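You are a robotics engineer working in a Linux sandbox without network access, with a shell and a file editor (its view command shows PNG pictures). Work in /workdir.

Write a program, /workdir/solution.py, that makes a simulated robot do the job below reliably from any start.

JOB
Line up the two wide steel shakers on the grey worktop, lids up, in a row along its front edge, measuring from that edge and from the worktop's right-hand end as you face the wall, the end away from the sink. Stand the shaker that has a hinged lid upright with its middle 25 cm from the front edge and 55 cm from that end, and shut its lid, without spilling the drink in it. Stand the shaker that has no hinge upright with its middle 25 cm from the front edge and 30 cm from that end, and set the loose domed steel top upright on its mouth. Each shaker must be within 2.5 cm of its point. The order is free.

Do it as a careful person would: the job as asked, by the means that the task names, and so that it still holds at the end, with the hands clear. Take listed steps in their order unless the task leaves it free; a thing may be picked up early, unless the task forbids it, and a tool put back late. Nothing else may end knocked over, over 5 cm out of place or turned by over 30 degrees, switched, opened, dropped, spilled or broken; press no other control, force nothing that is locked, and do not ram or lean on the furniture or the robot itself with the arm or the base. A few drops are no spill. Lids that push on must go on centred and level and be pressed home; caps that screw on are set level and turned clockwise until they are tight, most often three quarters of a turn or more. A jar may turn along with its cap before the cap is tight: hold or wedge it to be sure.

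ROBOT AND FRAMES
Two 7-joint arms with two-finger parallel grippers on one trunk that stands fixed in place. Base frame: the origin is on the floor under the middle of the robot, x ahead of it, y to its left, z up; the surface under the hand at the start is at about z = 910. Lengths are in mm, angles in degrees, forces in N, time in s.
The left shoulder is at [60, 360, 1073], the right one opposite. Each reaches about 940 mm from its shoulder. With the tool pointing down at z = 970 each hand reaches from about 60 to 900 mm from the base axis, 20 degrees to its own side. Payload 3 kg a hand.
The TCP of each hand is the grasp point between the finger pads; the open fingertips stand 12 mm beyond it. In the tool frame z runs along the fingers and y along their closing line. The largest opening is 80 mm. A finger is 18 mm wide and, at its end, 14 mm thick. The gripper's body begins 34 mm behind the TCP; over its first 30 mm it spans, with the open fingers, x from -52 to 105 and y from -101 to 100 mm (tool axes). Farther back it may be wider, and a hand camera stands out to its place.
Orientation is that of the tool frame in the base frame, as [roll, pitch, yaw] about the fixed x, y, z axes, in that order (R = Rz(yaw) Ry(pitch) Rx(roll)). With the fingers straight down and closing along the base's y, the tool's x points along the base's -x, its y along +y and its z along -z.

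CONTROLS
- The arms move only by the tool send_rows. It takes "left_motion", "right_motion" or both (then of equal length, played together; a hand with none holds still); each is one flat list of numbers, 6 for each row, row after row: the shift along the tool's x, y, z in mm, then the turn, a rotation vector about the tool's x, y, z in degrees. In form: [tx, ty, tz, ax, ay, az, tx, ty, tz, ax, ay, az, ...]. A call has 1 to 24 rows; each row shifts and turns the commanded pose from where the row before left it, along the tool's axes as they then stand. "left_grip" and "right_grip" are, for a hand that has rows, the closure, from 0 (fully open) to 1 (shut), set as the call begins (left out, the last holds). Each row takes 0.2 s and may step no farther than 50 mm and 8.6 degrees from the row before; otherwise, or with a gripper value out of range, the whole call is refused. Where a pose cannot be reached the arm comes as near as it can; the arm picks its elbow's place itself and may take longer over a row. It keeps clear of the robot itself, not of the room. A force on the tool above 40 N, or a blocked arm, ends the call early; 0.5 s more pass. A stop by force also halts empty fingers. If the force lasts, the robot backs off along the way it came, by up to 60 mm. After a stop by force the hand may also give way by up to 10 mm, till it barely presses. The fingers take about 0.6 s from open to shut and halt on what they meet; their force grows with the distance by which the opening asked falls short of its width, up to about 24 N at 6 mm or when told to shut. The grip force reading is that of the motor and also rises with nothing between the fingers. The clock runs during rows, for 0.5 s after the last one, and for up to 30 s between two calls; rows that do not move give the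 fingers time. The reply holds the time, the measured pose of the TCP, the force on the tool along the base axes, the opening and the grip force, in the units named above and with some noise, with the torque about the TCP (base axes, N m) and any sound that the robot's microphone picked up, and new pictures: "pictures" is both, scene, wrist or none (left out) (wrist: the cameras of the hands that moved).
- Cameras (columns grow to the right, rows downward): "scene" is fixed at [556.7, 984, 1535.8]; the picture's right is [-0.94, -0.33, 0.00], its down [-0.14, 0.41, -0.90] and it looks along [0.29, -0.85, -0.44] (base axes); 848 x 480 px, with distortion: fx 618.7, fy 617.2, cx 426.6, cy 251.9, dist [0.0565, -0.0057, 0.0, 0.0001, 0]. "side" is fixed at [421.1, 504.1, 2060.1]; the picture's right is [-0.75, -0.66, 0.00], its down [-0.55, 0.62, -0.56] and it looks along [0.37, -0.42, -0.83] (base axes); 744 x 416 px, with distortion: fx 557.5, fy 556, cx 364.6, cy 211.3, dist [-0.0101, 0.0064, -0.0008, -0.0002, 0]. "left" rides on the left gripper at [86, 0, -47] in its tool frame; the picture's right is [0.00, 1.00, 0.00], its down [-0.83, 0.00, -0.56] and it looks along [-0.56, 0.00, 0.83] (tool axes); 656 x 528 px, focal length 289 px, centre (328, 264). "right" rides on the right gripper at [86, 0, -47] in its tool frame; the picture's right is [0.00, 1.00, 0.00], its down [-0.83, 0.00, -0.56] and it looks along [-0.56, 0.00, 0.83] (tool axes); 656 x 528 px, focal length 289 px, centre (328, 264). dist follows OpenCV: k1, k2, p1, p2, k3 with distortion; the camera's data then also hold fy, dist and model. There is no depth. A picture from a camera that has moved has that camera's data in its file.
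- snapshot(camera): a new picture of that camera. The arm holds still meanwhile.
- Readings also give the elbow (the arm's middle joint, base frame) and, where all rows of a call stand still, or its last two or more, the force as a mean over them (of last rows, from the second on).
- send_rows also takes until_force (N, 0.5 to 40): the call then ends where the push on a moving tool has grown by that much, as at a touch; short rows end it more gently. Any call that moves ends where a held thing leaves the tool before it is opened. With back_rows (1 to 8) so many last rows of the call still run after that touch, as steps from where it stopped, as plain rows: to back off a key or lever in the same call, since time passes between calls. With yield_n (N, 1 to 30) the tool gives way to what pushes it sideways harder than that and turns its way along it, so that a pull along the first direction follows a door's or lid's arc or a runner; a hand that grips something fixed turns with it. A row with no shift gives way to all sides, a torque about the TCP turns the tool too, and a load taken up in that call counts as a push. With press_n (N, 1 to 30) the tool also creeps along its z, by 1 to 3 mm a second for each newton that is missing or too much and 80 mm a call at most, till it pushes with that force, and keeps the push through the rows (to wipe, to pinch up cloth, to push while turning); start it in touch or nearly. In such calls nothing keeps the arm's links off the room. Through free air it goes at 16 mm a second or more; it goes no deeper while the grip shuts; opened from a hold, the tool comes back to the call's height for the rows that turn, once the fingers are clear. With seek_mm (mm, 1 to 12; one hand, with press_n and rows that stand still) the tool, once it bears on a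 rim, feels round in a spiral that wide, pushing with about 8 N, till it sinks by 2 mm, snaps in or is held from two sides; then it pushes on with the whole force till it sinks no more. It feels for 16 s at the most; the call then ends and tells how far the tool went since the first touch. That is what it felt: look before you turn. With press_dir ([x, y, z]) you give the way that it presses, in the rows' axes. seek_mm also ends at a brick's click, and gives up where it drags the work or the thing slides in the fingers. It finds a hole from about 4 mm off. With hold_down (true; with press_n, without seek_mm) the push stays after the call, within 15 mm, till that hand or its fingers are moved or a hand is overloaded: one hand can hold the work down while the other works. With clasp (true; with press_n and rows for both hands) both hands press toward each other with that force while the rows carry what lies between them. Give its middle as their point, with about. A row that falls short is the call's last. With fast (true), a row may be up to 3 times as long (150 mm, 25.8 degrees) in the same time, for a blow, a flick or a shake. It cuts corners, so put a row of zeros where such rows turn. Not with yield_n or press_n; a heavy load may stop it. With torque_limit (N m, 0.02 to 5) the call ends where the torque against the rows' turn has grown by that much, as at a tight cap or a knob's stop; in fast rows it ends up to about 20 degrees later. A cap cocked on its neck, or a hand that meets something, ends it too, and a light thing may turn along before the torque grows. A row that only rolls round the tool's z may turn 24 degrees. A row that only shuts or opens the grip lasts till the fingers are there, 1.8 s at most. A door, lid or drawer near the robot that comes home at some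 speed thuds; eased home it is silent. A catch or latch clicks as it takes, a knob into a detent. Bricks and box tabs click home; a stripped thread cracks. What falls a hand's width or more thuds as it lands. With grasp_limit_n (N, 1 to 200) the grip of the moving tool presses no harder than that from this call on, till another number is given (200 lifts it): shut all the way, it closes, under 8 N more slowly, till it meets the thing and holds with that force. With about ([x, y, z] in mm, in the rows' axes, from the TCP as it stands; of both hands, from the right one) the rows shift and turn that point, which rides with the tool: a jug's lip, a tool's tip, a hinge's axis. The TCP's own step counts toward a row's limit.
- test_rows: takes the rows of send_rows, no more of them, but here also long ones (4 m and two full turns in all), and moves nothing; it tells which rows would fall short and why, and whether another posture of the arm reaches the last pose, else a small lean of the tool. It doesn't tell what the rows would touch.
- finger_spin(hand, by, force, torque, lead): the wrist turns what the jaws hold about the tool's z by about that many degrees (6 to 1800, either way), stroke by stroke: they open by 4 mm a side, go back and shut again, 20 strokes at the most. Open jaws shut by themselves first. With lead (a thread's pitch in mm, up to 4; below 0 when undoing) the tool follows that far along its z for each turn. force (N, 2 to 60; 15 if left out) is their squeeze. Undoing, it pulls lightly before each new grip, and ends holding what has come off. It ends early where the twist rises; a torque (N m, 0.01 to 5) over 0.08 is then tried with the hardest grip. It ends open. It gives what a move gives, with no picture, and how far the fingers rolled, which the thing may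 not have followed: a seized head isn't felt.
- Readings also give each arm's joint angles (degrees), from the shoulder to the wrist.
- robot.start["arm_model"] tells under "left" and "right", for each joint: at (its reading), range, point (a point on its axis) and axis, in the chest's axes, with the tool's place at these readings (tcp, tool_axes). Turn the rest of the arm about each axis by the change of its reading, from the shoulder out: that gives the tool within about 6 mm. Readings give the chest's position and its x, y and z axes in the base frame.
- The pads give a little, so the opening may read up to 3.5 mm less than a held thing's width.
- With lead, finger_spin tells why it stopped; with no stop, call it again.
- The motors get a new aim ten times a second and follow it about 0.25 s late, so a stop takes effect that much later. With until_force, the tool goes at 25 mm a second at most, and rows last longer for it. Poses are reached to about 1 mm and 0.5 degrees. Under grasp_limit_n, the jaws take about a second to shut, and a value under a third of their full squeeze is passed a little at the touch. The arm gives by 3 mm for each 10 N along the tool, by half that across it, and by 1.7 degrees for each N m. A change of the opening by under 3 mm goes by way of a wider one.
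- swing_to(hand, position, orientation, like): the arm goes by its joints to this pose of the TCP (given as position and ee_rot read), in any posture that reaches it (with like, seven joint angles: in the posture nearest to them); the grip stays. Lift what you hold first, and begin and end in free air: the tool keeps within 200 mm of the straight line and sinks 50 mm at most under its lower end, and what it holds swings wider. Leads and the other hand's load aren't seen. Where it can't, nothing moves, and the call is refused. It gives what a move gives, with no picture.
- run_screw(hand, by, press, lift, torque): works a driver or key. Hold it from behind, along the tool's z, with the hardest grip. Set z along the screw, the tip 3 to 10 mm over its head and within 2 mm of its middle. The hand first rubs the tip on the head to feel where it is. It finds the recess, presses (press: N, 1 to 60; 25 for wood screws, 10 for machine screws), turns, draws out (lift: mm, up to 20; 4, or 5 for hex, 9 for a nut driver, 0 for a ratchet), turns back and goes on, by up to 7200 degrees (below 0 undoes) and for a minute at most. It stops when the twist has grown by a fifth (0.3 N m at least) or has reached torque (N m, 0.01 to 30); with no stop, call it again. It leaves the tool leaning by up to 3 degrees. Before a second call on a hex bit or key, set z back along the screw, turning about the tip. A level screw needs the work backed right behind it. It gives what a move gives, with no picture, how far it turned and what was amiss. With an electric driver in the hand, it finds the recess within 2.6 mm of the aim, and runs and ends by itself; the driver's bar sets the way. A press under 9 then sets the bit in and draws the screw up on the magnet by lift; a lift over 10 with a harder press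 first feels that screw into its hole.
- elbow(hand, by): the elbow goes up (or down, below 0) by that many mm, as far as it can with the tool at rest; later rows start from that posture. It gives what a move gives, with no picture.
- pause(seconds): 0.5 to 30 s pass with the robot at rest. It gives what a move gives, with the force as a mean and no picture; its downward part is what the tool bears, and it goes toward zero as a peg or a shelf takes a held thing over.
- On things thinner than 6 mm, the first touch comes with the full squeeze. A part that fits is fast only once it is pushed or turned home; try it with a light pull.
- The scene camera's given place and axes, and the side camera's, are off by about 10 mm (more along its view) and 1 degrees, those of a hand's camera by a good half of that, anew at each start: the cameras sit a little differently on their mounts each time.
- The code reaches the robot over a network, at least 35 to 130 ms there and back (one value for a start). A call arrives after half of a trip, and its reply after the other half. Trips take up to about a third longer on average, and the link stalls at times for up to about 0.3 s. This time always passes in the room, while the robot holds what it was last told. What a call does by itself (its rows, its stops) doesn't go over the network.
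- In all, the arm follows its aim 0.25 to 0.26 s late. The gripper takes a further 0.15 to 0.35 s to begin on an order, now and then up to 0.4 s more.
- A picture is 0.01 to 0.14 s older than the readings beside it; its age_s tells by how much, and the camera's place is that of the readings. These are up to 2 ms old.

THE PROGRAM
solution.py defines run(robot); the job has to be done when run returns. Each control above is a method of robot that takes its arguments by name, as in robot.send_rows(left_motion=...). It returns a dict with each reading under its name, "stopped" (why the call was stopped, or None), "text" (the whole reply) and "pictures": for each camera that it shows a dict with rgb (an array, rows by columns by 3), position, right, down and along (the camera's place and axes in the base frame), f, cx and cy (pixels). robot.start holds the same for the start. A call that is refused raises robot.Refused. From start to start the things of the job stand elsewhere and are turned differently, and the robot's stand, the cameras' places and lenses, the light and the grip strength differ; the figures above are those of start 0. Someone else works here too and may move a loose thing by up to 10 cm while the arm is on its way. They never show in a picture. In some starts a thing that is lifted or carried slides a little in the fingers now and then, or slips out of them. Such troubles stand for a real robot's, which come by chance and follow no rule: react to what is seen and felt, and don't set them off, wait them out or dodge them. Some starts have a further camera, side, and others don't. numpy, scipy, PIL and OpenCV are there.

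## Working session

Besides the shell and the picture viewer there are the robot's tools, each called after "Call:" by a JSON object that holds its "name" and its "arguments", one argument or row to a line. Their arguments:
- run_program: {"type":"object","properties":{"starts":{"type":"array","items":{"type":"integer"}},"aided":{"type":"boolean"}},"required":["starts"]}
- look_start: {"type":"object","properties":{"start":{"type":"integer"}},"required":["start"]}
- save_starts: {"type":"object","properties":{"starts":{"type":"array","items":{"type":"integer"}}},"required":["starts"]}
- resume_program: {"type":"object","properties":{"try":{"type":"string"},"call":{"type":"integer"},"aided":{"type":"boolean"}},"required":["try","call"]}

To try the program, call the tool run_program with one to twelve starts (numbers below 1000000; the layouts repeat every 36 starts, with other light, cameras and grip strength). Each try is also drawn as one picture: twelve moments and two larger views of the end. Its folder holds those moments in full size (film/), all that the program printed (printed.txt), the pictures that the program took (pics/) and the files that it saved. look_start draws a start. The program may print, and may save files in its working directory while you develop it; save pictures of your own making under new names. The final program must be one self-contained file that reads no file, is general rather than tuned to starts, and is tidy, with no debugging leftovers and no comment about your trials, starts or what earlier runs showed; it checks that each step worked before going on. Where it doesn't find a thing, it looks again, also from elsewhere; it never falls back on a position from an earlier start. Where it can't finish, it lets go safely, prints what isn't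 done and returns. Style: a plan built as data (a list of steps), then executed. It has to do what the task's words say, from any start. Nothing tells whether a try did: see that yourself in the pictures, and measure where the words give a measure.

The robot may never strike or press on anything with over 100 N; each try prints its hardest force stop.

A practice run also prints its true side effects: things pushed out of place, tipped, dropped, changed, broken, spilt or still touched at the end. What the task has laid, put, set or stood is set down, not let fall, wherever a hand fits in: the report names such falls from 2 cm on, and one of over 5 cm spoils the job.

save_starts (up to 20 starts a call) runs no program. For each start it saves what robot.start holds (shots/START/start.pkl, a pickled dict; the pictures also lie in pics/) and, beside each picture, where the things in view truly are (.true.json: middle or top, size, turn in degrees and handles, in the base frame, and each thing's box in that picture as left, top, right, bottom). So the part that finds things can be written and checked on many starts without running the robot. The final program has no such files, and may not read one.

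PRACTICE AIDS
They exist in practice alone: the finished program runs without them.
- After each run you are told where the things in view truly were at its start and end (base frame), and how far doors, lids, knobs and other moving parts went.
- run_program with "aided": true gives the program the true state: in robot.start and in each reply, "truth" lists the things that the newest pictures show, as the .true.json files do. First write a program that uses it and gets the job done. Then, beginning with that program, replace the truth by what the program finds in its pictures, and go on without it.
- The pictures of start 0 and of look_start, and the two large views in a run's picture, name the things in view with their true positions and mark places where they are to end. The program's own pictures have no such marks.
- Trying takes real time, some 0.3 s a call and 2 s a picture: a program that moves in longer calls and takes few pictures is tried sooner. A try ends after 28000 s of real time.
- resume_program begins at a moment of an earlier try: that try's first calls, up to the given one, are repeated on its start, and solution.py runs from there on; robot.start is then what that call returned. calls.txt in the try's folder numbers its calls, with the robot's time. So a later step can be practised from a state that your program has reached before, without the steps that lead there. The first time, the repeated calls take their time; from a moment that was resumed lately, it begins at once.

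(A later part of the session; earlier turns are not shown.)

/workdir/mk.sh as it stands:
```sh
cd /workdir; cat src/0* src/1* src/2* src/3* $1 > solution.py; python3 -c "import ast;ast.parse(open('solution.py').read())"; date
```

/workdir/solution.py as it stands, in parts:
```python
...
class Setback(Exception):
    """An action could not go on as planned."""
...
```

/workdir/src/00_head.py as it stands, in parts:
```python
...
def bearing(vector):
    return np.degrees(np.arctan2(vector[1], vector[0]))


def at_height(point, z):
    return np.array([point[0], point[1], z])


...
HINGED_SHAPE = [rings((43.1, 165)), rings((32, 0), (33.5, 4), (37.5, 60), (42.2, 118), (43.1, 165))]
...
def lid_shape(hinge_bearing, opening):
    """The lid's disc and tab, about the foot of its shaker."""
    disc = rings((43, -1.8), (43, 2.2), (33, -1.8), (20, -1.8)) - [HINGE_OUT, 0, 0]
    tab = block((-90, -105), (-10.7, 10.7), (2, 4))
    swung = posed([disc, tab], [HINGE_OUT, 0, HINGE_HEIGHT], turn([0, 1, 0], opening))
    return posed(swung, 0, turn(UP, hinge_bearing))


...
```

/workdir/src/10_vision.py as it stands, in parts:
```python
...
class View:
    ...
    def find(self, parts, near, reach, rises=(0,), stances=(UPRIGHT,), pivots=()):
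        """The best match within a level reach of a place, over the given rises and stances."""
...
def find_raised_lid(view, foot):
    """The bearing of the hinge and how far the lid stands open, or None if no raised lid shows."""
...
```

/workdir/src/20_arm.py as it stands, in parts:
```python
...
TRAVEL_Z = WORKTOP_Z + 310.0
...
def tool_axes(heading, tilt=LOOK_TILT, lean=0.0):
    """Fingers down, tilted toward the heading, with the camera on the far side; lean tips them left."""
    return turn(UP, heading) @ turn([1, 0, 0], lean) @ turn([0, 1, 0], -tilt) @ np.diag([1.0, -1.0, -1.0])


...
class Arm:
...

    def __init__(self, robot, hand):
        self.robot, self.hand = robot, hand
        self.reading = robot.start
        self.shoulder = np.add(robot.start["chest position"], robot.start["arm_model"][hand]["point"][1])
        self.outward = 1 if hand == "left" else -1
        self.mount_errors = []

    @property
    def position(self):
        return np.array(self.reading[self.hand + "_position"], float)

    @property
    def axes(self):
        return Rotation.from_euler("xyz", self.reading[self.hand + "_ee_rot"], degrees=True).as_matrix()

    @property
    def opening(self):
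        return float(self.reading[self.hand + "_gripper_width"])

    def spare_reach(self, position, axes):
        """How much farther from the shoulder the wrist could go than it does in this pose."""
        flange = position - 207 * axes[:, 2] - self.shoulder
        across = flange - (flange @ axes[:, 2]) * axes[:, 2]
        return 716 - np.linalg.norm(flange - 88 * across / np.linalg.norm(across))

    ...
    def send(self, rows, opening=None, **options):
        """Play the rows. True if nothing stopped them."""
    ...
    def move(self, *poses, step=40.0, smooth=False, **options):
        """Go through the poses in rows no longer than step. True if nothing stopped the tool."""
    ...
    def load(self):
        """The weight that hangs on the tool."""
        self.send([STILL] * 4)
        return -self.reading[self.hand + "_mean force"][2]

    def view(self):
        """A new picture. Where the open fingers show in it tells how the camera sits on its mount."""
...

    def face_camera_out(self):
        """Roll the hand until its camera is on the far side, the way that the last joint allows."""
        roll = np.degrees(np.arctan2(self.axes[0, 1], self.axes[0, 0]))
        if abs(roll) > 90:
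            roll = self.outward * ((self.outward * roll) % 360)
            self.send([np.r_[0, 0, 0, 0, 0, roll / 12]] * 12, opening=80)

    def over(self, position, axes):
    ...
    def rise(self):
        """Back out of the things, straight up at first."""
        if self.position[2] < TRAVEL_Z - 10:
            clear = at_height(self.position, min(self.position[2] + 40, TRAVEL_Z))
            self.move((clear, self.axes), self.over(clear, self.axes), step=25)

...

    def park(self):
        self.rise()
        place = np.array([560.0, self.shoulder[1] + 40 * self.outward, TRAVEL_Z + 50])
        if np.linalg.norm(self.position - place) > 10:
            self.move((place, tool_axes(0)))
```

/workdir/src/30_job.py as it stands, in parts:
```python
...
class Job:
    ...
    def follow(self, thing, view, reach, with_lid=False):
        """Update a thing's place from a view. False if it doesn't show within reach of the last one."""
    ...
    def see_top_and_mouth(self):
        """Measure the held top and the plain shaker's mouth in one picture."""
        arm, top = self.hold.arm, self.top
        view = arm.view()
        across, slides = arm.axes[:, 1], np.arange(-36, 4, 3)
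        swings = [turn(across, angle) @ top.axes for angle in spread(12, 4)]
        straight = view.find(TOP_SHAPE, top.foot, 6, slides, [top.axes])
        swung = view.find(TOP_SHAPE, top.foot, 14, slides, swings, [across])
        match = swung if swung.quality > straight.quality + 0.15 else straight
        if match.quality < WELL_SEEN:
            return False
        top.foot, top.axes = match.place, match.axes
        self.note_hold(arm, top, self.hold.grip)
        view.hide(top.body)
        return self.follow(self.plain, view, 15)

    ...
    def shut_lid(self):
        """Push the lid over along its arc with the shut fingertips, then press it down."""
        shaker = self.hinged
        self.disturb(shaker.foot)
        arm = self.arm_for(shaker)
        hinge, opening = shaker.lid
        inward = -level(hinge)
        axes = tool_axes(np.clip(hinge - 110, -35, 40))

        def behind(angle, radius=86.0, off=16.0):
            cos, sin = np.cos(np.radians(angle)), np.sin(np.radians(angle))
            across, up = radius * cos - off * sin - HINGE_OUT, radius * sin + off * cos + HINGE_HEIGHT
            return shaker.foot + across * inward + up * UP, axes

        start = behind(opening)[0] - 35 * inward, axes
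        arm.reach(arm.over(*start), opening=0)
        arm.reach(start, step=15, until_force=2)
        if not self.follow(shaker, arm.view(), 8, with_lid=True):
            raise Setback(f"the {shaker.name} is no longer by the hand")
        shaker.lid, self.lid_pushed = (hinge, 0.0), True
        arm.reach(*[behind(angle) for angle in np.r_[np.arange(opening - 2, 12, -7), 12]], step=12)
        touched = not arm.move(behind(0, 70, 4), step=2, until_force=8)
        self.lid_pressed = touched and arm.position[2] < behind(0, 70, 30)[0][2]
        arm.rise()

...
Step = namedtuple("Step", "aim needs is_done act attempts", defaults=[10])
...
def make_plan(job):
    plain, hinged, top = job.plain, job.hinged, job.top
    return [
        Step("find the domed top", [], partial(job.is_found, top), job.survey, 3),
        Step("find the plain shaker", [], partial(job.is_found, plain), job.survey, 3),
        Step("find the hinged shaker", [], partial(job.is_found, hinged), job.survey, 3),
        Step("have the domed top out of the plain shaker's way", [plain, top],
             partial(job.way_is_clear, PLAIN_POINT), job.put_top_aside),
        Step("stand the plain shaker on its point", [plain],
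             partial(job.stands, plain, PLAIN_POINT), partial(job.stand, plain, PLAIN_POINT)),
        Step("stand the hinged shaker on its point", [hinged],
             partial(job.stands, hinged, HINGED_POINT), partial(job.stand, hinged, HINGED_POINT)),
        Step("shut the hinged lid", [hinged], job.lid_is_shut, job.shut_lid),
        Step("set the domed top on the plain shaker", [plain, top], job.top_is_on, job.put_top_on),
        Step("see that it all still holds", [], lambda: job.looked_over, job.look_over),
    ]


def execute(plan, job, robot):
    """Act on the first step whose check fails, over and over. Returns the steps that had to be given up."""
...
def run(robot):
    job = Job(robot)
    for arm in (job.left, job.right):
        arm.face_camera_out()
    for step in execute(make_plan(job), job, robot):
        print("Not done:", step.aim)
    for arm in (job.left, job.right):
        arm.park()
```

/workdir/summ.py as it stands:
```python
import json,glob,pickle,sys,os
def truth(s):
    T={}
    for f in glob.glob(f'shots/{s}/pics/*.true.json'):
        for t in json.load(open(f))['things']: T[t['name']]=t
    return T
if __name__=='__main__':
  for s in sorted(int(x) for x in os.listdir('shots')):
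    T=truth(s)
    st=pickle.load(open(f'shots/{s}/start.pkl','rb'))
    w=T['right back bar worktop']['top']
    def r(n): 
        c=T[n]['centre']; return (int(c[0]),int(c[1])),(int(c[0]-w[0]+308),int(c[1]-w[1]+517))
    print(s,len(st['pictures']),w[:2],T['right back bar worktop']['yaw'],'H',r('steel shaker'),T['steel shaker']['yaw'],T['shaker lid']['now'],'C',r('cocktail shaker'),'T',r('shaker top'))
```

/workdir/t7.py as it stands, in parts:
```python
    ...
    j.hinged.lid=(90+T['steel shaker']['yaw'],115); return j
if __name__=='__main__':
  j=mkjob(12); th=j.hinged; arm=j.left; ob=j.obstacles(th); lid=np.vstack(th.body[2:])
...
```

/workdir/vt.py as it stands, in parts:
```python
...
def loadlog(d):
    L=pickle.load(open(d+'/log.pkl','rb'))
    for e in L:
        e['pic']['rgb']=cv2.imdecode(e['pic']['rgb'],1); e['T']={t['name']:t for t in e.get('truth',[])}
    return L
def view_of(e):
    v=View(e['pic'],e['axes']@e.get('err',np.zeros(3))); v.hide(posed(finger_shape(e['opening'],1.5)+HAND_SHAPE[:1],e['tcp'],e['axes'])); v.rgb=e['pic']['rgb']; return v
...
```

```bash
cd /workdir && cat vt.py && python3 - <<'E'
from vt import *
L=loadlog('runs/016_start131')
print([(e['tag'],e['t']) for e in L])
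print(L[-1]['truth'])
E
```

```text
import pickle,glob,json,time,numpy as np,cv2,os
np.set_printoptions(precision=2,suppress=True,linewidth=200)
for f in sorted(glob.glob('/workdir/src/*.py')): exec(compile(open(f).read(),f,'exec'))
from summ import truth
CAM=np.array([[0,1,0],[-.8265,0,-.563],[-.563,0,.8265]])
def mkview(p,opening=80):
    A=np.array([p['right'],p['down'],p['along']]); tool=A.T@CAM; tcp=np.array(p['position'])-tool@[86,0,-47]
    v=View(p); v.hide(posed(finger_shape(opening,1.5)+HAND_SHAPE[:1],tcp,tool)); v.rgb=p['rgb']; return v
def loadpic(f):
    p=json.load(open(f[:-4]+'.json')); p['rgb']=cv2.imread(f)[...,::-1]; return p
def draw(v,partslist,k=1):
    im=(255*(v.rgb[...,::-1]/255.)**.75).astype('u1'); im[v.clear==0]//=2
    im=cv2.resize(im,None,fx=k,fy=k,interpolation=cv2.INTER_CUBIC)
    for parts in partslist:
        P,N=v.outline(parts)
        for u in v.project(P): cv2.circle(im,tuple(int(round(a)) for a in (u+.5)*k-.5),1,(0,255,0),-1)
    return im
NAMES={'cocktail shaker':PLAIN_SHAPE,'steel shaker':HINGED_SHAPE,'shaker top':TOP_SHAPE}
def loadlog(d):
    L=pickle.load(open(d+'/log.pkl','rb'))
    for e in L:
        e['pic']['rgb']=cv2.imdecode(e['pic']['rgb'],1); e['T']={t['name']:t for t in e.get('truth',[])}
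    return L
def view_of(e):
    v=View(e['pic'],e['axes']@e.get('err',np.zeros(3))); v.hide(posed(finger_shape(e['opening'],1.5)+HAND_SHAPE[:1],e['tcp'],e['axes'])); v.rgb=e['pic']['rgb']; return v
def calibrate(L):
    for h in('left','right'):
        E=[]
        for e in L:
            if e['hand']==h and len(E)<3 and e['opening']>75:
                m=View(e['pic']).find(finger_shape(e['opening']),e['tcp'],16,spread(24,1.5),[e['axes']]); E.append(e['axes'].T@(m.place-e['tcp']))
        for e in L:
            if e['hand']==h: e['err']=np.median(E,axis=0)
[('look_down', 10.3), ('look_down', 13.9), ('look_down', 19.0), ('look_down', 23.4), ('look_down', 33.1), ('look_down', 39.5), ('look_down', 63.6), ('look_down', 67.6), ('take', 77.6), ('look_down', 98.1), ('look_down', 100.2), ('look_down', 105.6), ('take', 113.8), ('take', 116.5), ('take', 119.2), ('look_down', 142.4), ('shut_lid', 148.9), ('look_down', 159.8), ('take', 175.5), ('see_top_and_mouth', 184.6), ('look_down', 211.2), ('look_down', 213.6), ('look_down', 219.3)]
[{'name': 'steel shaker', 'centre': [780.0, 52.0, 993.0], 'size': [86.0, 84.0, 165.0], 'yaw': 3.0, 'tilt': 0, 'foot_top_z': [910.0, 1075.0]}, {'name': 'right back bar worktop', 'top': [838.0, 17.0, 910.0], 'size': [1027.0, 596.0], 'yaw': -90.0}, {'name': 'shaker lid', 'centre': [780.0, 50.0, 1080.0], 'handles': [[783.0, 0.0, 1080.0]], 'moves': 'turns', 'axis': [-1.0, -0.05, 0.0], 'pivot': [777.0, 100.0, 1078.0], 'now': -0.0, 'shut_open': [0.0, 120.0]}, {'name': 'cocktail shaker', 'centre': [779.0, -194.0, 981.0], 'size': [84.0, 82.0, 142.0], 'yaw': -17.0, 'tilt': 0, 'foot_top_z': [910.0, 1052.0]}, {'name': 'shaker top', 'centre': [778.0, -193.0, 1088.0], 'size': [86.0, 84.0, 93.0], 'yaw': -99.0, 'tilt': 0, 'foot_top_z': [1042.0, 1134.0], 'handles':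 [[778.0, -193.0, 1119.0]]}, {'name': 'spray bottle trigger', 'centre': [1080.0, 167.0, 1135.0], 'handles': [[1080.0, 174.0, 1130.0]], 'moves': 'turns', 'axis': [-1.0, 0.0, 0.0], 'pivot': [1080.0, 163.0, 1158.0], 'now': -0.0, 'shut_open': [0.0, 20.0]}, {'name': 'brandy bottle', 'centre': [975.0, 96.0, 1551.0], 'size': [88.0, 88.0, 243.0], 'yaw': -92.0, 'tilt': 0, 'foot_top_z': [1430.0, 1673.0]}, {'name': 'liqueur bottle', 'centre': [967.0, -42.0, 1556.0], 'size': [72.0, 72.0, 253.0], 'yaw': -104.0, 'tilt': 0, 'foot_top_z': [1430.0, 1683.0]}, {'name': 'spray bottle', 'centre': [1080.0, 131.0, 1045.0], 'size': [111.0, 58.0, 270.0], 'yaw': -90.0, 'tilt': 0, 'foot_top_z': [910.0, 1180.0]}, {'name': 'brandy bottle', 'centre': [975.0, 204.0, 1551.0], 'size': [88.0, 88.0, 243.0], 'yaw': -87.0, 'tilt': 0, 'foot_top_z': [1430.0, 1673.0]}, {'name': 'liqueur bottle', 'centre': [966.0, -134.0, 1556.0], 'size': [72.0, 72.0, 253.0], 'yaw': -81.0, 'tilt': 0, 'foot_top_z': [1430.0, 1683.0]}]
```

```bash
cd /workdir && cat > t12.py <<'E'
from vt import *
import sys
from multiprocessing import Pool
def one(d):
    L=loadlog(d); out=[]
    for i,e in enumerate(L):
        if e['tag']=='shut_lid':
            v=view_of(e); T=e['T']
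            if 'steel shaker' not in T: out.append(d+' no truth'); continue
            c=np.array(T['steel shaker']['centre']); foot=at_height(c,910)
            ld=T['shaker lid']; hb=bearing(np.array(ld['pivot'])-c)
            prev=view_of(L[i-1]); f0=prev.find(HINGED_SHAPE,foot,20).place; lid=find_raised_lid(prev,f0)
            s=f"{d[5:]} hb {hb:.0f} prev {(f0-foot)[:2]}"
            for nm,parts in (('lid',HINGED_SHAPE+lid_shape(*lid)),('body',HINGED_SHAPE),('rim',HINGED_SHAPE[:1])):
                m=v.find(parts,f0,8); s+=f" | {nm} {m.quality:.2f} {(m.place-foot)[:2].round(1)}"
            out.append(s)
    return out
if __name__=='__main__':
    ds=sorted(glob.glob('runs/01[456]_start*'))
    with Pool(4) as p:
        for o in p.map(one,ds):
            for s in o: print(s)
E
python3 t12.py
```

```text
014_start16 hb 103 prev [-1.25 -1.07] | lid 0.66 [-0.7 -1.5] | body 0.67 [-0.3 -1. ] | rim 0.76 [-0.3 -1. ]
014_start28 hb 85 prev [-0.73 -1.95] | lid 0.58 [ 0.4 -1.3] | body 0.53 [-1.1  0.2] | rim 0.61 [-1.2  0.2]
014_start4 hb 90 prev [-0.31  1.38] | lid 0.66 [ 1.5 -0.1] | body 0.69 [1.6 0.1] | rim 0.72 [1.5 0.1]
014_start40 hb 85 prev [-0.16 -0.27] | lid 0.60 [0.  0.8] | body 0.59 [0.2 0.1] | rim 0.69 [0.2 0.1]
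014_start5 hb 90 prev [-1.02  1.69] | lid 0.65 [2.8 2.9] | body 0.58 [2.5 1.7] | rim 0.60 [2.8 1.6]
014_start52 hb 108 prev [-2.3  -0.42] | lid 0.67 [-0.7 -0.8] | body 0.72 [-0.7 -1. ] | rim 0.79 [-0.6 -0.9]
015_start110 hb 75 prev [ 0.41 -0.1 ] | lid 0.63 [2.5 0.6] | body 0.61 [ 1.5 -1.5] | rim 0.65 [ 0.2 -1.5]
015_start111 hb 89 prev [-2.39 -0.44] | lid 0.59 [-0.7 -1. ] | body 0.62 [-1.5 -0.4] | rim 0.68 [-1.4 -0.5]
015_start114 hb 89 prev [ 0.77 -0.1 ] | lid 0.60 [ 2.3 -1.7] | body 0.61 [ 2.1 -1. ] | rim 0.58 [ 2.1 -1.1]
015_start115 hb 86 prev [1.   1.11] | lid 0.66 [ 2.1 -0.8] | body 0.63 [ 2.1 -0.9] | rim 0.67 [ 2. -1.]
015_start117 hb 89 prev [-1.26  0.86] | lid 0.59 [ 0.8 -1.1] | body 0.68 [0.2 1.2] | rim 0.65 [0.7 1.2]
015_start118 hb 97 prev [-0.69 -0.9 ] | lid 0.67 [-0.3 -0.5] | body 0.64 [-0.3 -0.6] | rim 0.71 [ 0.6 -2. ]
015_start119 hb 90 prev [-0.27 -1.23] | lid 0.61 [-1.3 -2.5] | body 0.70 [-1.6 -0.8] | rim 0.71 [-1.6 -1. ]
015_start122 hb 86 prev [-1.44  0.45] | lid 0.59 [-0.8  1.8] | body 0.60 [-1.1  1.2] | rim 0.67 [-0.9  1. ]
015_start123 hb 89 prev [-0.15  0.93] | lid 0.61 [ 1.5 -1.9] | body 0.53 [1.3 1. ] | rim 0.52 [1.3 0.6]
015_start125 hb 82 prev [ 0.41 -0.2 ] | lid 0.58 [3.1 2.2] | body 0.49 [ 2.  -1.1] | rim 0.43 [ 1.9 -1.4]
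015_start126 hb 97 prev [0.71 1.08] | lid 0.66 [ 2.8 -0.3] | body 0.57 [2.9 0.3] | rim 0.60 [2.8 0.1]
015_start128 hb 88 prev [-0.39 -0.42] | lid 0.66 [ 0.6 -1.5] | body 0.56 [0.2 1.1] | rim 0.60 [-0.   1.2]
016_start129 hb 85 prev [-0.34  0.32] | lid 0.61 [1.3 2.5] | body 0.61 [1.2 0.5] | rim 0.65 [1.5 0.4]
016_start130 hb 86 prev [ 2.08 -0.45] | lid 0.63 [ 0.8 -2.6] | body 0.54 [ 0.6 -2.9] | rim 0.53 [ 0.4 -3.1]
016_start131 hb 94 prev [-0.28 -0.93] | lid 0.66 [-0.2 -2.1] | body 0.62 [-0.1 -2. ] | rim 0.71 [-0.2 -2. ]
016_start132 hb 89 prev [-1.48  1.18] | lid 0.58 [ 1.3 -1.2] | body 0.65 [1.4 1. ] | rim 0.65 [1.6 0.8]
016_start133 hb 85 prev [0.85 0.02] | lid 0.69 [ 1.3 -2.2] | body 0.66 [ 1.4 -1.9] | rim 0.71 [ 1.3 -2. ]
016_start134 hb 90 prev [-0.99  0.35] | lid 0.71 [ 1.1 -0.5] | body 0.71 [1.1 0.1] | rim 0.77 [ 1.2 -0.1]
016_start135 hb 89 prev [-0.63 -0.35] | lid 0.53 [-0.7  1.1] | body 0.56 [-0.2 -0.8] | rim 0.61 [-0.5 -0.8]
016_start137 hb 90 prev [-2.   -1.28] | lid 0.47 [-1.7  2.1] | body 0.59 [-1.1 -0.7] | rim 0.62 [-1.1 -0.6]
016_start139 hb 88 prev [ 0.15 -1.04] | lid 0.66 [ 1.2 -2. ] | body 0.57 [ 0.2 -0.9] | rim 0.68 [ 0.8 -2.6]
016_start140 hb 86 prev [0.22 1.28] | lid 0.66 [ 1.7 -0.4] | body 0.61 [ 1.8 -0. ] | rim 0.65 [ 0.8 -0.8]
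016_start141 hb 79 prev [ 0.12 -0.14] | lid 0.60 [ 0.5 -1. ] | body 0.61 [ 0.4 -1. ] | rim 0.65 [ 0.  -1.1]
016_start142 hb 84 prev [ 0.76 -0.27] | lid 0.66 [ 0.2 -2. ] | body 0.60 [ 0.6 -1. ] | rim 0.69 [ 0.1 -2.2]
```

```bash
cd /workdir && python3 - <<'E'
import pickle,glob,numpy as np
R=[]
for f in sorted(glob.glob('shots/*/start.pkl')):
    s=pickle.load(open(f,'rb'))
    R.append(s['left_ee_rot']+s['right_ee_rot']+s['left_position']+s['right_position']+[s['left_joint angles'][6],s['right_joint angles'][6]])
R=np.array(R); R[:,[0,2,3,5]]%=360
np.set_printoptions(precision=1,suppress=True,linewidth=200)
print(len(R)); print(R.min(0)); print(R.max(0))
E
grep -h PRINT runs/01[456]_start*/trace.txt | sed 's/^ *[0-9.]* //' | sort | uniq -c
```

```text
40
[ 180.     0.   180.   179.8    0.   179.9  413.8  156.4 1300.4  396.6 -277.9 1299.4    1.2    9.3]
[ 180.     0.   180.   180.     0.1  180.   590.8  351.1 1404.7  578.4 -105.9 1406.6   25.3   35. ]
      1 PRINT set the domed top on the plain shaker: the domed top is no longer under the hand
      3 PRINT stand the plain shaker on its point: the plain shaker is no longer under the hand
```

```bash
cd /workdir && cp -r src old/src_c && python3 - <<'E'
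import re
p='src/20_arm.py'; s=open(p).read()
s=s.replace('''        self.outward = 1 if hand == "left" else -1
''','''        self.outward = 1 if hand == "left" else -1
        self.rest = np.array([560.0, self.shoulder[1] + 40 * self.outward, TRAVEL_Z + 50])
''')
s=s.replace('''    def spare_reach(self''','''    @property
    def roll(self):
        """How far the camera is turned away from the hand's far side."""
        return np.degrees(np.arctan2(self.axes[0, 1], self.axes[0, 0]))

    def spare_reach(self''')
s=s.replace('''    def face_camera_out(self):
        """Roll the hand until its camera is on the far side, the way that the last joint allows."""
        roll = np.degrees(np.arctan2(self.axes[0, 1], self.axes[0, 0]))
        if abs(roll) > 90:
            roll = self.outward * ((self.outward * roll) % 360)
            self.send([np.r_[0, 0, 0, 0, 0, roll / 12]] * 12, opening=80)
''','''    def camera_faces_out(self):
        return abs(self.roll) < 120

    def face_camera_out(self):
        """Roll the hand until its camera is on the far side, the way that the last joint allows."""
        roll = self.outward * ((self.outward * self.roll) % 360)
        self.send([np.r_[0, 0, 0, 0, 0, roll / 16]] * 16, opening=80)
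''')
s=s.replace('''    def park(self):
        self.rise()
        place = np.array([560.0, self.shoulder[1] + 40 * self.outward, TRAVEL_Z + 50])
        if np.linalg.norm(self.position - place) > 10:
            self.move((place, tool_axes(0)))
''','''    def is_parked(self):
        return np.linalg.norm(self.position - self.rest) < 10

    def park(self):
        if not self.is_parked():
            self.rise()
            self.move((self.rest, tool_axes(0)))
''')
open(p,'w').write(s)
p='src/30_job.py'; s=open(p).read()
s=s.replace('''        if not self.follow(shaker, arm.view(), 8, with_lid=True):
            raise Setback(f"the {shaker.name} is no longer by the hand")
''','''        view = arm.view()
        if not (self.follow(shaker, view, 8) or self.follow(shaker, view, 8, with_lid=True)):
            raise Setback(f"the {shaker.name} is no longer by the hand")
''')
s=s.replace('''    plain, hinged, top = job.plain, job.hinged, job.top
    return [
''','''    plain, hinged, top, left, right = job.plain, job.hinged, job.top, job.left, job.right
    return [
        Step("face the left hand's camera out", [], left.camera_faces_out, left.face_camera_out, 3),
        Step("face the right hand's camera out", [], right.camera_faces_out, right.face_camera_out, 3),
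''')
s=s.replace('''job.look_over),
    ]
''','''job.look_over),
        Step("take the left hand clear", [], left.is_parked, left.park),
        Step("take the right hand clear", [], right.is_parked, right.park),
    ]
''')
s=s.replace('''    for arm in (job.left, job.right):
        arm.face_camera_out()
''','')
s=s.replace('''        print("Not done:", step.aim)
    for arm in (job.left, job.right):
        arm.park()
''','''        print("Not done:", step.aim)
''')
open(p,'w').write(s)
E
sh mk.sh && tail -60 solution.py && (python3 -m pyflakes solution.py; python3 - <<'E'
import re,ast
s=open('/workdir/solution.py').read()
t=ast.parse(s)
names=set()
for n in ast.walk(t):
    if isinstance(n,(ast.FunctionDef,ast.ClassDef)): names.add(n.name)
    if isinstance(n,ast.Name) and isinstance(n.ctx,ast.Store): names.add(n.id)
    if isinstance(n,ast.Attribute) and isinstance(n.ctx,ast.Store): names.add(n.attr)
print([n for n in names if len(re.findall(r'\b'+n+r'\b',s))<2])
print(max(len(l) for l in s.splitlines()))
E
)
```

```text
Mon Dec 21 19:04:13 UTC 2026
    def look_over(self):
        """Have all things looked at anew by the checks of the other steps."""
        for thing in self.things:
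            thing.fresh = False
        self.looked_over = True


# ---------------------------------------------------------------------------- the plan

Step = namedtuple("Step", "aim needs is_done act attempts", defaults=[10])
PLAIN_POINT, HINGED_POINT = (250, 300), (250, 550)


def make_plan(job):
    plain, hinged, top, left, right = job.plain, job.hinged, job.top, job.left, job.right
    return [
        Step("face the left hand's camera out", [], left.camera_faces_out, left.face_camera_out, 3),
        Step("face the right hand's camera out", [], right.camera_faces_out, right.face_camera_out, 3),
        Step("find the domed top", [], partial(job.is_found, top), job.survey, 3),
        Step("find the plain shaker", [], partial(job.is_found, plain), job.survey, 3),
        Step("find the hinged shaker", [], partial(job.is_found, hinged), job.survey, 3),
        Step("have the domed top out of the plain shaker's way", [plain, top],
             partial(job.way_is_clear, PLAIN_POINT), job.put_top_aside),
        Step("stand the plain shaker on its point", [plain],
             partial(job.stands, plain, PLAIN_POINT), partial(job.stand, plain, PLAIN_POINT)),
        Step("stand the hinged shaker on its point", [hinged],
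             partial(job.stands, hinged, HINGED_POINT), partial(job.stand, hinged, HINGED_POINT)),
        Step("shut the hinged lid", [hinged], job.lid_is_shut, job.shut_lid),
        Step("set the domed top on the plain shaker", [plain, top], job.top_is_on, job.put_top_on),
        Step("see that it all still holds", [], lambda: job.looked_over, job.look_over),
        Step("take the left hand clear", [], left.is_parked, left.park),
        Step("take the right hand clear", [], right.is_parked, right.park),
    ]


def execute(plan, job, robot):
    """Act on the first step whose check fails, over and over. Returns the steps that had to be given up."""
    made = Counter()
    while True:
        open_steps = [step for step in plan
                      if made[step.aim] <= step.attempts and all(map(job.is_found, step.needs))]
        for step in open_steps:
            try:
                job.get_clear()
                if step.is_done():
                    continue
                if made[step.aim] < step.attempts:
                    step.act()
            except (Setback, robot.Refused) as setback:
                print(f"{step.aim}: {setback}")
            made[step.aim] += 1
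            break
        else:
            return [step for step in plan if step not in open_steps]


def run(robot):
    job = Job(robot)
    for step in execute(make_plan(job), job, robot):
        print("Not done:", step.aim)
[]
117
python3.13: No module named pyflakes
```

Call:
{"name": "run_program", "arguments": {
  "starts": [200,201,202,203,204,205,206,207,208,209,210,211],
  "aided": false
}}

```text
start 200: the program ran to its end; ended at 233 s after 102 calls; force stops 0; side effects: none; picture: runs/017_start200/film.png
truly, at the start (base frame, mm): steel shaker middle [862.0, 200.0, 993.0], turned 0.0 degrees; right back bar worktop top [838.0, 17.0, 910.0], turned -90.0 degrees; shaker lid middle [862.0, 271.0, 1122.0], turned to 115.2 degrees (shut 0.0, open 120.0); cocktail shaker middle [770.0, -85.0, 981.0], turned 17.0 degrees; shaker top middle [729.0, -331.0, 956.0], turned -2.0 degrees
truly, at the end (base frame, mm): steel shaker middle [782.0, 49.0, 993.0], turned -5.0 degrees; right back bar worktop top [838.0, 17.0, 910.0], turned -90.0 degrees; shaker lid middle [782.0, 47.0, 1080.0], turned to -0.0 degrees (shut 0.0, open 120.0); cocktail shaker middle [778.0, -200.0, 981.0], turned 20.0 degrees; shaker top middle [776.0, -200.0, 1088.0], turned -2.0 degrees
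truly, parts that move: shaker lid turns from 0 (shut) to 120 (open) degrees: 115.2 at the start, -0 to 115.8 on the way, -0 at the end; spray bottle trigger turns from 0 (shut) to 20 (open) degrees: -0 at the start, -0 to -0 on the way, -0 at the end

start 201: the program ran to its end; ended at 210 s after 88 calls; force stops 0; side effects: none; picture: runs/017_start201/film.png
truly, at the start (base frame, mm): steel shaker middle [922.0, 250.0, 993.0], turned 0.0 degrees; right back bar worktop top [888.0, 67.0, 910.0], turned -90.0 degrees; shaker lid middle [922.0, 321.0, 1122.0], turned to 115.2 degrees (shut 0.0, open 120.0); cocktail shaker middle [758.0, -37.0, 981.0], turned 49.0 degrees; shaker top middle [802.0, -300.0, 956.0], turned 0.0 degrees
truly, at the end (base frame, mm): steel shaker middle [832.0, 106.0, 993.0], turned -5.0 degrees; right back bar worktop top [888.0, 67.0, 910.0], turned -90.0 degrees; shaker lid middle [832.0, 104.0, 1080.0], turned to -0.0 degrees (shut 0.0, open 120.0); cocktail shaker middle [830.0, -145.0, 981.0], turned 50.0 degrees; shaker top middle [829.0, -145.0, 1088.0], turned 0.0 degrees
truly, parts that move: shaker lid turns from 0 (shut) to 120 (open) degrees: 115.2 at the start, -0 to 116.6 on the way, -0 at the end; spray bottle trigger turns from 0 (shut) to 20 (open) degrees: -0 at the start, -0 to -0 on the way, -0 at the end

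start 202: the program ran to its end; ended at 206 s after 88 calls; force stops 0; side effects: none; picture: runs/017_start202/film.png
truly, at the start (base frame, mm): steel shaker middle [881.0, 150.0, 993.0], turned 0.0 degrees; right back bar worktop top [838.0, -33.0, 910.0], turned -90.0 degrees; shaker lid middle [881.0, 221.0, 1122.0], turned to 115.2 degrees (shut 0.0, open 120.0); cocktail shaker middle [741.0, -119.0, 981.0], turned -105.0 degrees; shaker top middle [761.0, -400.0, 956.0], turned 0.0 degrees
truly, at the end (base frame, mm): steel shaker middle [783.0, 1.0, 993.0], turned -5.0 degrees; right back bar worktop top [838.0, -33.0, 910.0], turned -90.0 degrees; shaker lid middle [783.0, -1.0, 1080.0], turned to -0.0 degrees (shut 0.0, open 120.0); cocktail shaker middle [781.0, -252.0, 981.0], turned -107.0 degrees; shaker top middle [780.0, -251.0, 1088.0], turned 0.0 degrees
truly, parts that move: shaker lid turns from 0 (shut) to 120 (open) degrees: 115.2 at the start, -0 to 115.8 on the way, -0 at the end; spray bottle trigger turns from 0 (shut) to 20 (open) degrees: -0 at the start, -0 to -0 on the way, -0 at the end

start 203: the program ran to its end; ended at 221 s after 92 calls; force stops 0; side effects: none; picture: runs/017_start203/film.png
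truly, at the start (base frame, mm): steel shaker middle [915.0, 203.0, 993.0], turned 4.0 degrees; right back bar worktop top [838.0, 17.0, 910.0], turned -90.0 degrees; shaker lid middle [910.0, 274.0, 1122.0], turned to 115.2 degrees (shut 0.0, open 120.0); cocktail shaker middle [768.0, -86.0, 981.0], turned -21.0 degrees; shaker top middle [788.0, -348.0, 956.0], turned -99.0 degrees
truly, at the end (base frame, mm): steel shaker middle [779.0, 46.0, 993.0], turned 3.0 degrees; right back bar worktop top [838.0, 17.0, 910.0], turned -90.0 degrees; shaker lid middle [779.0, 45.0, 1080.0], turned to -0.0 degrees (shut 0.0, open 120.0); cocktail shaker middle [780.0, -200.0, 981.0], turned -18.0 degrees; shaker top middle [779.0, -199.0, 1088.0], turned -99.0 degrees
truly, parts that move: shaker lid turns from 0 (shut) to 120 (open) degrees: 115.2 at the start, -0 to 115.7 on the way, -0 at the end; spray bottle trigger turns from 0 (shut) to 20 (open) degrees: -0 at the start, -0 to -0 on the way, -0 at the end

start 204: the program ran to its end; ended at 216 s after 88 calls; force stops 0; side effects: none; picture: runs/017_start204/film.png
truly, at the start (base frame, mm): steel shaker middle [884.0, 250.0, 993.0], turned 0.0 degrees; right back bar worktop top [838.0, 67.0, 910.0], turned -90.0 degrees; shaker lid middle [884.0, 321.0, 1122.0], turned to 115.2 degrees (shut 0.0, open 120.0); cocktail shaker middle [719.0, -32.0, 981.0], turned 154.0 degrees; shaker top middle [761.0, -288.0, 956.0], turned -25.0 degrees
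truly, at the end (base frame, mm): steel shaker middle [782.0, 97.0, 993.0], turned -3.0 degrees; right back bar worktop top [838.0, 67.0, 910.0], turned -90.0 degrees; shaker lid middle [782.0, 95.0, 1080.0], turned to -0.0 degrees (shut 0.0, open 120.0); cocktail shaker middle [779.0, -154.0, 981.0], turned 152.0 degrees; shaker top middle [780.0, -154.0, 1088.0], turned -25.0 degrees
truly, parts that move: shaker lid turns from 0 (shut) to 120 (open) degrees: 115.2 at the start, -0 to 115.9 on the way, -0 at the end; spray bottle trigger turns from 0 (shut) to 20 (open) degrees: -0 at the start, -0 to -0 on the way, -0 at the end

start 205: the program ran to its end; ended at 290 s after 139 calls; force stops 0; side effects: none; picture: runs/017_start205/film.png
truly, at the start (base frame, mm): steel shaker middle [890.0, 200.0, 993.0], turned 0.0 degrees; right back bar worktop top [838.0, 17.0, 910.0], turned -90.0 degrees; shaker lid middle [890.0, 271.0, 1122.0], turned to 115.2 degrees (shut 0.0, open 120.0); cocktail shaker middle [767.0, -68.0, 981.0], turned -148.0 degrees; shaker top middle [776.0, -321.0, 956.0], turned 171.0 degrees
truly, at the end (base frame, mm): steel shaker middle [781.0, 49.0, 993.0], turned -5.0 degrees; right back bar worktop top [838.0, 17.0, 910.0], turned -90.0 degrees; shaker lid middle [781.0, 47.0, 1080.0], turned to -0.0 degrees (shut 0.0, open 120.0); cocktail shaker middle [777.0, -194.0, 981.0], turned -149.0 degrees; shaker top middle [777.0, -195.0, 1088.0], turned -175.0 degrees
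truly, parts that move: shaker lid turns from 0 (shut) to 120 (open) degrees: 115.2 at the start, -0 to 116.1 on the way, -0 at the end; spray bottle trigger turns from 0 (shut) to 20 (open) degrees: -0 at the start, -0 to -0 on the way, -0 at the end
set the domed top on the plain shaker: the fingers don't hold the domed top
set the domed top on the plain shaker: the fingers don't hold the domed top

start 206: the program ran to its end; ended at 215 s after 90 calls; force stops 0; side effects: none; picture: runs/017_start206/film.png
truly, at the start (base frame, mm): steel shaker middle [897.0, 200.0, 993.0], turned 0.0 degrees; right back bar worktop top [838.0, 17.0, 910.0], turned -90.0 degrees; shaker lid middle [897.0, 271.0, 1122.0], turned to 115.2 degrees (shut 0.0, open 120.0); cocktail shaker middle [801.0, -63.0, 981.0], turned 162.0 degrees; shaker top middle [848.0, -358.0, 956.0], turned -180.0 degrees
truly, at the end (base frame, mm): steel shaker middle [781.0, 52.0, 993.0], turned -2.0 degrees; right back bar worktop top [838.0, 17.0, 910.0], turned -90.0 degrees; shaker lid middle [781.0, 51.0, 1080.0], turned to -0.0 degrees (shut 0.0, open 120.0); cocktail shaker middle [780.0, -193.0, 981.0], turned 166.0 degrees; shaker top middle [780.0, -191.0, 1088.0], turned -180.0 degrees
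truly, parts that move: shaker lid turns from 0 (shut) to 120 (open) degrees: 115.2 at the start, -0 to 115.7 on the way, -0 at the end; spray bottle trigger turns from 0 (shut) to 20 (open) degrees: -0 at the start, -0 to -0 on the way, -0 at the end; glasswasher start button slides from 0 (shut) to 2 (open) mm: -0 at the start, -0 to -0 on the way, -0 at the end

start 207: the program ran to its end; ended at 234 s after 106 calls; force stops 0; side effects: none; picture: runs/017_start207/film.png
truly, at the start (base frame, mm): steel shaker middle [860.0, 150.0, 993.0], turned 0.0 degrees; right back bar worktop top [838.0, -33.0, 910.0], turned -90.0 degrees; shaker lid middle [860.0, 221.0, 1122.0], turned to 115.2 degrees (shut 0.0, open 120.0); cocktail shaker middle [770.0, -130.0, 981.0], turned 22.0 degrees; shaker top middle [757.0, -371.0, 956.0], turned -68.0 degrees
truly, at the end (base frame, mm): steel shaker middle [778.0, 3.0, 993.0], turned -6.0 degrees; right back bar worktop top [838.0, -33.0, 910.0], turned -90.0 degrees; shaker lid middle [778.0, 1.0, 1080.0], turned to -0.0 degrees (shut 0.0, open 120.0); cocktail shaker middle [779.0, -250.0, 981.0], turned 21.0 degrees; shaker top middle [780.0, -250.0, 1088.0], turned -65.0 degrees
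truly, parts that move: shaker lid turns from 0 (shut) to 120 (open) degrees: 115.2 at the start, -0 to 115.7 on the way, -0 at the end; spray bottle trigger turns from 0 (shut) to 20 (open) degrees: -0 at the start, -0 to -0 on the way, -0 at the end

start 208: the program ran to its end; ended at 348 s after 163 calls; force stops 0; side effects: none; picture: runs/017_start208/film.png
truly, at the start (base frame, mm): steel shaker middle [854.0, 200.0, 993.0], turned 0.0 degrees; right back bar worktop top [838.0, 17.0, 910.0], turned -90.0 degrees; shaker lid middle [854.0, 271.0, 1122.0], turned to 115.2 degrees (shut 0.0, open 120.0); cocktail shaker middle [761.0, -62.0, 981.0], turned 124.0 degrees; shaker top middle [734.0, -350.0, 956.0], turned 0.0 degrees; dry gin bottle middle [971.0, 334.0, 1564.0], turned -102.0 degrees
truly, at the end (base frame, mm): steel shaker middle [780.0, 52.0, 993.0], turned -4.0 degrees; right back bar worktop top [838.0, 17.0, 910.0], turned -90.0 degrees; shaker lid middle [780.0, 50.0, 1080.0], turned to -0.0 degrees (shut 0.0, open 120.0); cocktail shaker middle [779.0, -196.0, 981.0], turned 126.0 degrees; shaker top middle [822.0, -436.0, 944.0], turned 59.0 degrees
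truly, parts that move: shaker lid turns from 0 (shut) to 120 (open) degrees: 115.2 at the start, -0 to 115.7 on the way, -0 at the end; spray bottle trigger turns from 0 (shut) to 20 (open) degrees: -0 at the start, -0 to -0 on the way, -0 at the end
set the domed top on the plain shaker: the fingers don't hold the domed top
set the domed top on the plain shaker: the fingers don't hold the domed top
set the domed top on the plain shaker: the right hand was stopped in row 11 (right hand): the force on the tool changed by as much as was asked; the commanded pose now lies on the row's line, as far along as the tool got
set the domed top on the plain shaker: the right hand was stopped in row 11 (right hand): the force on the tool changed by as much as was asked; the commanded pose now lies on the row's line, as far along as the tool got
set the domed top on the plain shaker: the right hand was stopped in row 10 (right hand): the force on the tool changed by as much as was asked; the commanded pose now lies on the row's line, as far along as the tool got
set the domed top on the plain shaker: the right hand was stopped in row 10 (right hand): the force on the tool changed by as much as was asked; the commanded pose now lies on the row's line, as far along as the tool got
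set the domed top on the plain shaker: the right hand was stopped in row 10 (right hand): the force on the tool changed by as much as was asked; the commanded pose now lies on the row's line, as far along as the tool got
set the domed top on the plain shaker: the right hand was stopped in row 11 (right hand): the force on the tool changed by as much as was asked; the commanded pose now lies on the row's line, as far along as the tool got
set the domed top on the plain shaker: the right hand was stopped in row 10 (right hand): the force on the tool changed by as much as was asked; the commanded pose now lies on the row's line, as far along as the tool got
set the domed top on the plain shaker: the right hand was stopped in row 10 (right hand): the force on the tool changed by as much as was asked; the commanded pose now lies on the row's line, as far along as the tool got
Not done: set the domed top on the plain shaker

start 209: the program ran to its end; ended at 206 s after 88 calls; force stops 0; side effects: none; picture: runs/017_start209/film.png
truly, at the start (base frame, mm): steel shaker middle [899.0, 250.0, 993.0], turned 0.0 degrees; right back bar worktop top [838.0, 67.0, 910.0], turned -90.0 degrees; shaker lid middle [899.0, 321.0, 1122.0], turned to 115.2 degrees (shut 0.0, open 120.0); cocktail shaker middle [769.0, -30.0, 981.0], turned -34.0 degrees; shaker top middle [771.0, -289.0, 956.0], turned -122.0 degrees
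truly, at the end (base frame, mm): steel shaker middle [782.0, 95.0, 993.0], turned -3.0 degrees; right back bar worktop top [838.0, 67.0, 910.0], turned -90.0 degrees; shaker lid middle [782.0, 94.0, 1080.0], turned to -0.0 degrees (shut 0.0, open 120.0); cocktail shaker middle [780.0, -149.0, 981.0], turned -30.0 degrees; shaker top middle [779.0, -148.0, 1088.0], turned -122.0 degrees
truly, parts that move: shaker lid turns from 0 (shut) to 120 (open) degrees: 115.2 at the start, -0 to 115.8 on the way, -0 at the end; spray bottle trigger turns from 0 (shut) to 20 (open) degrees: -0 at the start, -0 to -0 on the way, -0 at the end

start 210: the program ran to its end; ended at 236 s after 101 calls; force stops 0; side effects: none; picture: runs/017_start210/film.png
truly, at the start (base frame, mm): steel shaker middle [930.0, 157.0, 993.0], turned 14.0 degrees; right back bar worktop top [888.0, -33.0, 910.0], turned -90.0 degrees; shaker lid middle [913.0, 226.0, 1122.0], turned to 115.2 degrees (shut 0.0, open 120.0); cocktail shaker middle [795.0, -138.0, 981.0], turned 175.0 degrees; shaker top middle [814.0, -361.0, 956.0], turned -97.0 degrees
truly, at the end (base frame, mm): steel shaker middle [828.0, 2.0, 993.0], turned 8.0 degrees; right back bar worktop top [888.0, -33.0, 910.0], turned -90.0 degrees; shaker lid middle [829.0, 0.0, 1080.0], turned to -0.0 degrees (shut 0.0, open 120.0); cocktail shaker middle [829.0, -251.0, 981.0], turned 175.0 degrees; shaker top middle [827.0, -251.0, 1088.0], turned -92.0 degrees
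truly, parts that move: shaker lid turns from 0 (shut) to 120 (open) degrees: 115.2 at the start, -0 to 118.5 on the way, -0 at the end; spray bottle trigger turns from 0 (shut) to 20 (open) degrees: -0 at the start, -0 to -0 on the way, -0 at the end
set the domed top on the plain shaker: the fingers don't hold the domed top

start 211: the program ran to its end; ended at 205 s after 88 calls; force stops 0; side effects: none; picture: runs/017_start211/film.png
truly, at the start (base frame, mm): steel shaker middle [878.0, 150.0, 993.0], turned 0.0 degrees; right back bar worktop top [838.0, -33.0, 910.0], turned -90.0 degrees; shaker lid middle [878.0, 221.0, 1122.0], turned to 115.2 degrees (shut 0.0, open 120.0); cocktail shaker middle [744.0, -111.0, 981.0], turned -97.0 degrees; shaker top middle [747.0, -376.0, 956.0], turned -130.0 degrees
truly, at the end (base frame, mm): steel shaker middle [782.0, 0.0, 993.0], turned -4.0 degrees; right back bar worktop top [838.0, -33.0, 910.0], turned -90.0 degrees; shaker lid middle [781.0, -2.0, 1080.0], turned to -0.0 degrees (shut 0.0, open 120.0); cocktail shaker middle [781.0, -248.0, 981.0], turned -93.0 degrees; shaker top middle [781.0, -247.0, 1088.0], turned -129.0 degrees
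truly, parts that move: shaker lid turns from 0 (shut) to 120 (open) degrees: 115.2 at the start, -0 to 115.2 on the way, -0 at the end; spray bottle trigger turns from 0 (shut) to 20 (open) degrees: -0 at the start, -0 to -0 on the way, -0 at the end
```

View /workdir/runs/017_start208/film.png

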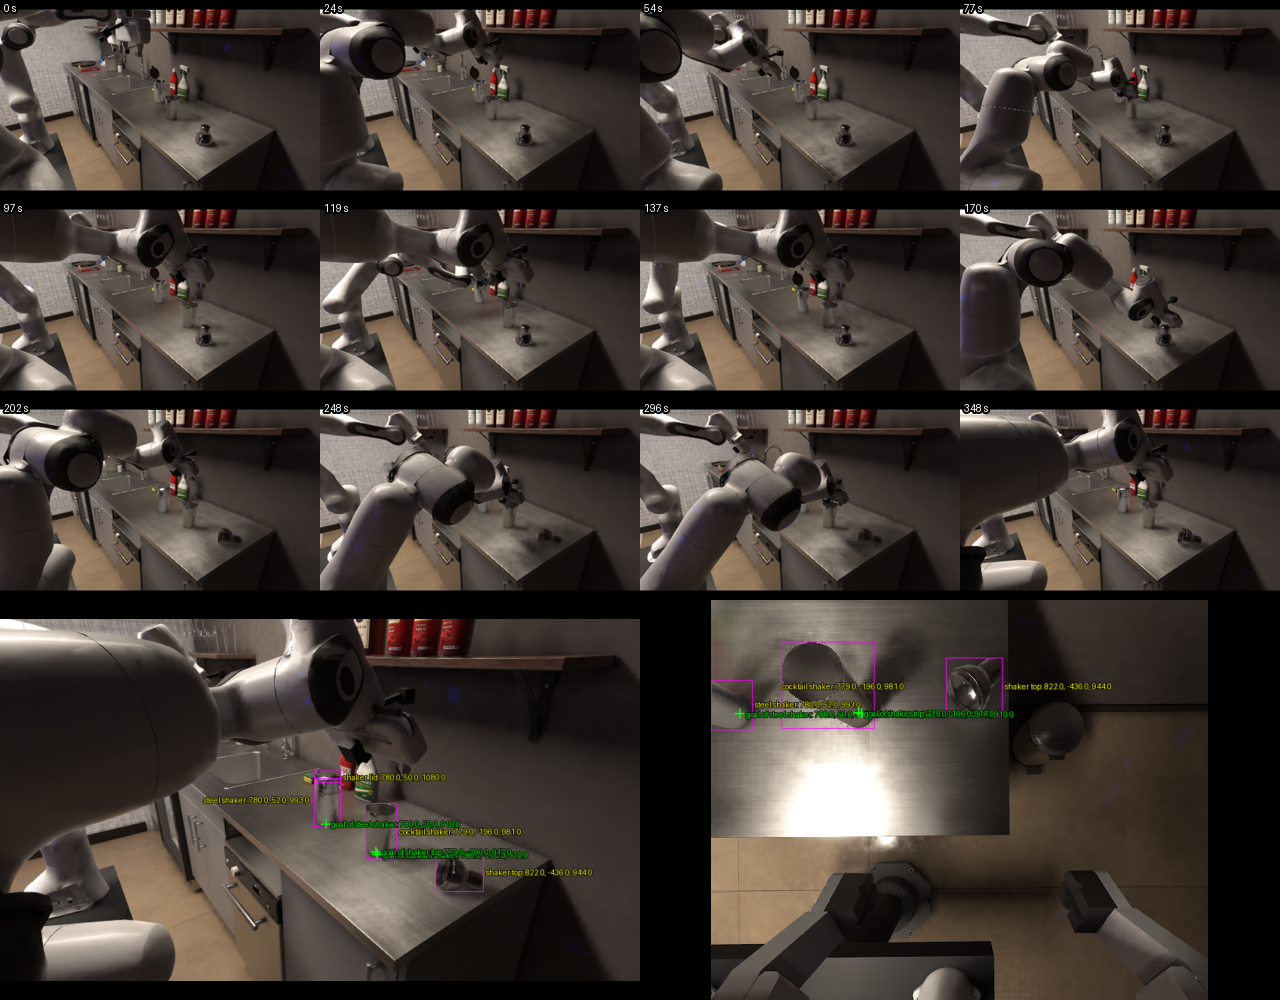

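```bash
cd /workdir && cat runs/017_start208/printed.txt | cut -c1-200; sed -n 60,115p runs/017_start208/calls.txt | cut -c1-260; ls runs/017_start208 runs/017_start208/pics | head -80
```

```text
set the domed top on the plain shaker: the fingers don't hold the domed top
set the domed top on the plain shaker: the fingers don't hold the domed top
set the domed top on the plain shaker: the right hand was stopped in row 11 (right hand): the force on the tool changed by as much as was asked; the commanded pose now lies on the row's line, as far a
set the domed top on the plain shaker: the right hand was stopped in row 11 (right hand): the force on the tool changed by as much as was asked; the commanded pose now lies on the row's line, as far a
set the domed top on the plain shaker: the right hand was stopped in row 10 (right hand): the force on the tool changed by as much as was asked; the commanded pose now lies on the row's line, as far a
set the domed top on the plain shaker: the right hand was stopped in row 10 (right hand): the force on the tool changed by as much as was asked; the commanded pose now lies on the row's line, as far a
set the domed top on the plain shaker: the right hand was stopped in row 10 (right hand): the force on the tool changed by as much as was asked; the commanded pose now lies on the row's line, as far a
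set the domed top on the plain shaker: the right hand was stopped in row 11 (right hand): the force on the tool changed by as much as was asked; the commanded pose now lies on the row's line, as far a
set the domed top on the plain shaker: the right hand was stopped in row 10 (right hand): the force on the tool changed by as much as was asked; the commanded pose now lies on the row's line, as far a
set the domed top on the plain shaker: the right hand was stopped in row 10 (right hand): the force on the tool changed by as much as was asked; the commanded pose now lies on the row's line, as far a
Not done: set the domed top on the plain shaker
60 139.9 s send_rows
61 143.6 s send_rows
62 143.7 s snapshot
63 148.4 s send_rows
64 151.0 s send_rows
65 153.0 s send_rows
66 154.4 s send_rows
67 154.5 s snapshot
68 158.7 s send_rows
69 159.3 s test_rows
70 161.1 s send_rows
71 169.7 s send_rows
72 169.8 s snapshot
73 172.4 s send_rows
74 174.4 s send_rows
75 177.1 s send_rows
76 179.3 s send_rows
77 180.9 s send_rows
78 182.1 s send_rows
79 182.2 s snapshot
80 184.5 s send_rows
81 184.6 s snapshot
82 185.6 s test_rows
83 187.5 s send_rows
84 191.3 s send_rows
85 191.5 s snapshot
86 194.4 s send_rows
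87 196.9 s send_rows
88 199.1 s send_rows
89 200.9 s send_rows
90 202.1 s send_rows
91 202.2 s snapshot
92 203.8 s test_rows
93 205.0 s send_rows
94 208.7 s send_rows
95 208.8 s snapshot
96 215.0 s send_rows
97 217.2 s send_rows
98 218.5 s send_rows
99 218.6 s snapshot
100 220.1 s test_rows
101 221.3 s send_rows
102 225.1 s send_rows
103 225.2 s snapshot
104 231.6 s send_rows
105 233.8 s send_rows
106 235.0 s send_rows
107 235.2 s snapshot
108 236.8 s test_rows
109 238.1 s send_rows
110 241.8 s send_rows
111 241.9 s snapshot
112 248.4 s send_rows
113 250.6 s send_rows
114 251.8 s send_rows
115 251.9 s snapshot
runs/017_start208:
calls.txt
film
film.png
pics
printed.txt
solution.py

runs/017_start208/pics:
000_left.json
000_left.png
000_right.json
000_right.png
000_scene.json
000_scene.png
000_side.json
000_side.png
006_left.json
006_left.png
009_left.json
009_left.png
012_right.json
012_right.png
015_right.json
015_right.png
018_right.json
018_right.png
022_right.json
022_right.png
026_right.json
026_right.png
029_right.json
029_right.png
034_right.json
034_right.png
047_right.json
047_right.png
049_right.json
049_right.png
053_left.json
053_left.png
058_left.json
058_left.png
061_left.json
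061_left.png
063_left.json
063_left.png
076_left.json
076_left.png
079_left.json
079_left.png
085_left.json
085_left.png
092_right.json
092_right.png
100_right.json
100_right.png
102_right.json
102_right.png
107_right.json
107_right.png
114_right.json
114_right.png
118_right.json
118_right.png
123_right.json
123_right.png
127_right.json
127_right.png
132_right.json
132_right.png
136_right.json
136_right.png
141_right.json
141_right.png
145_right.json
145_right.png
150_right.json
150_right.png
154_right.json
```

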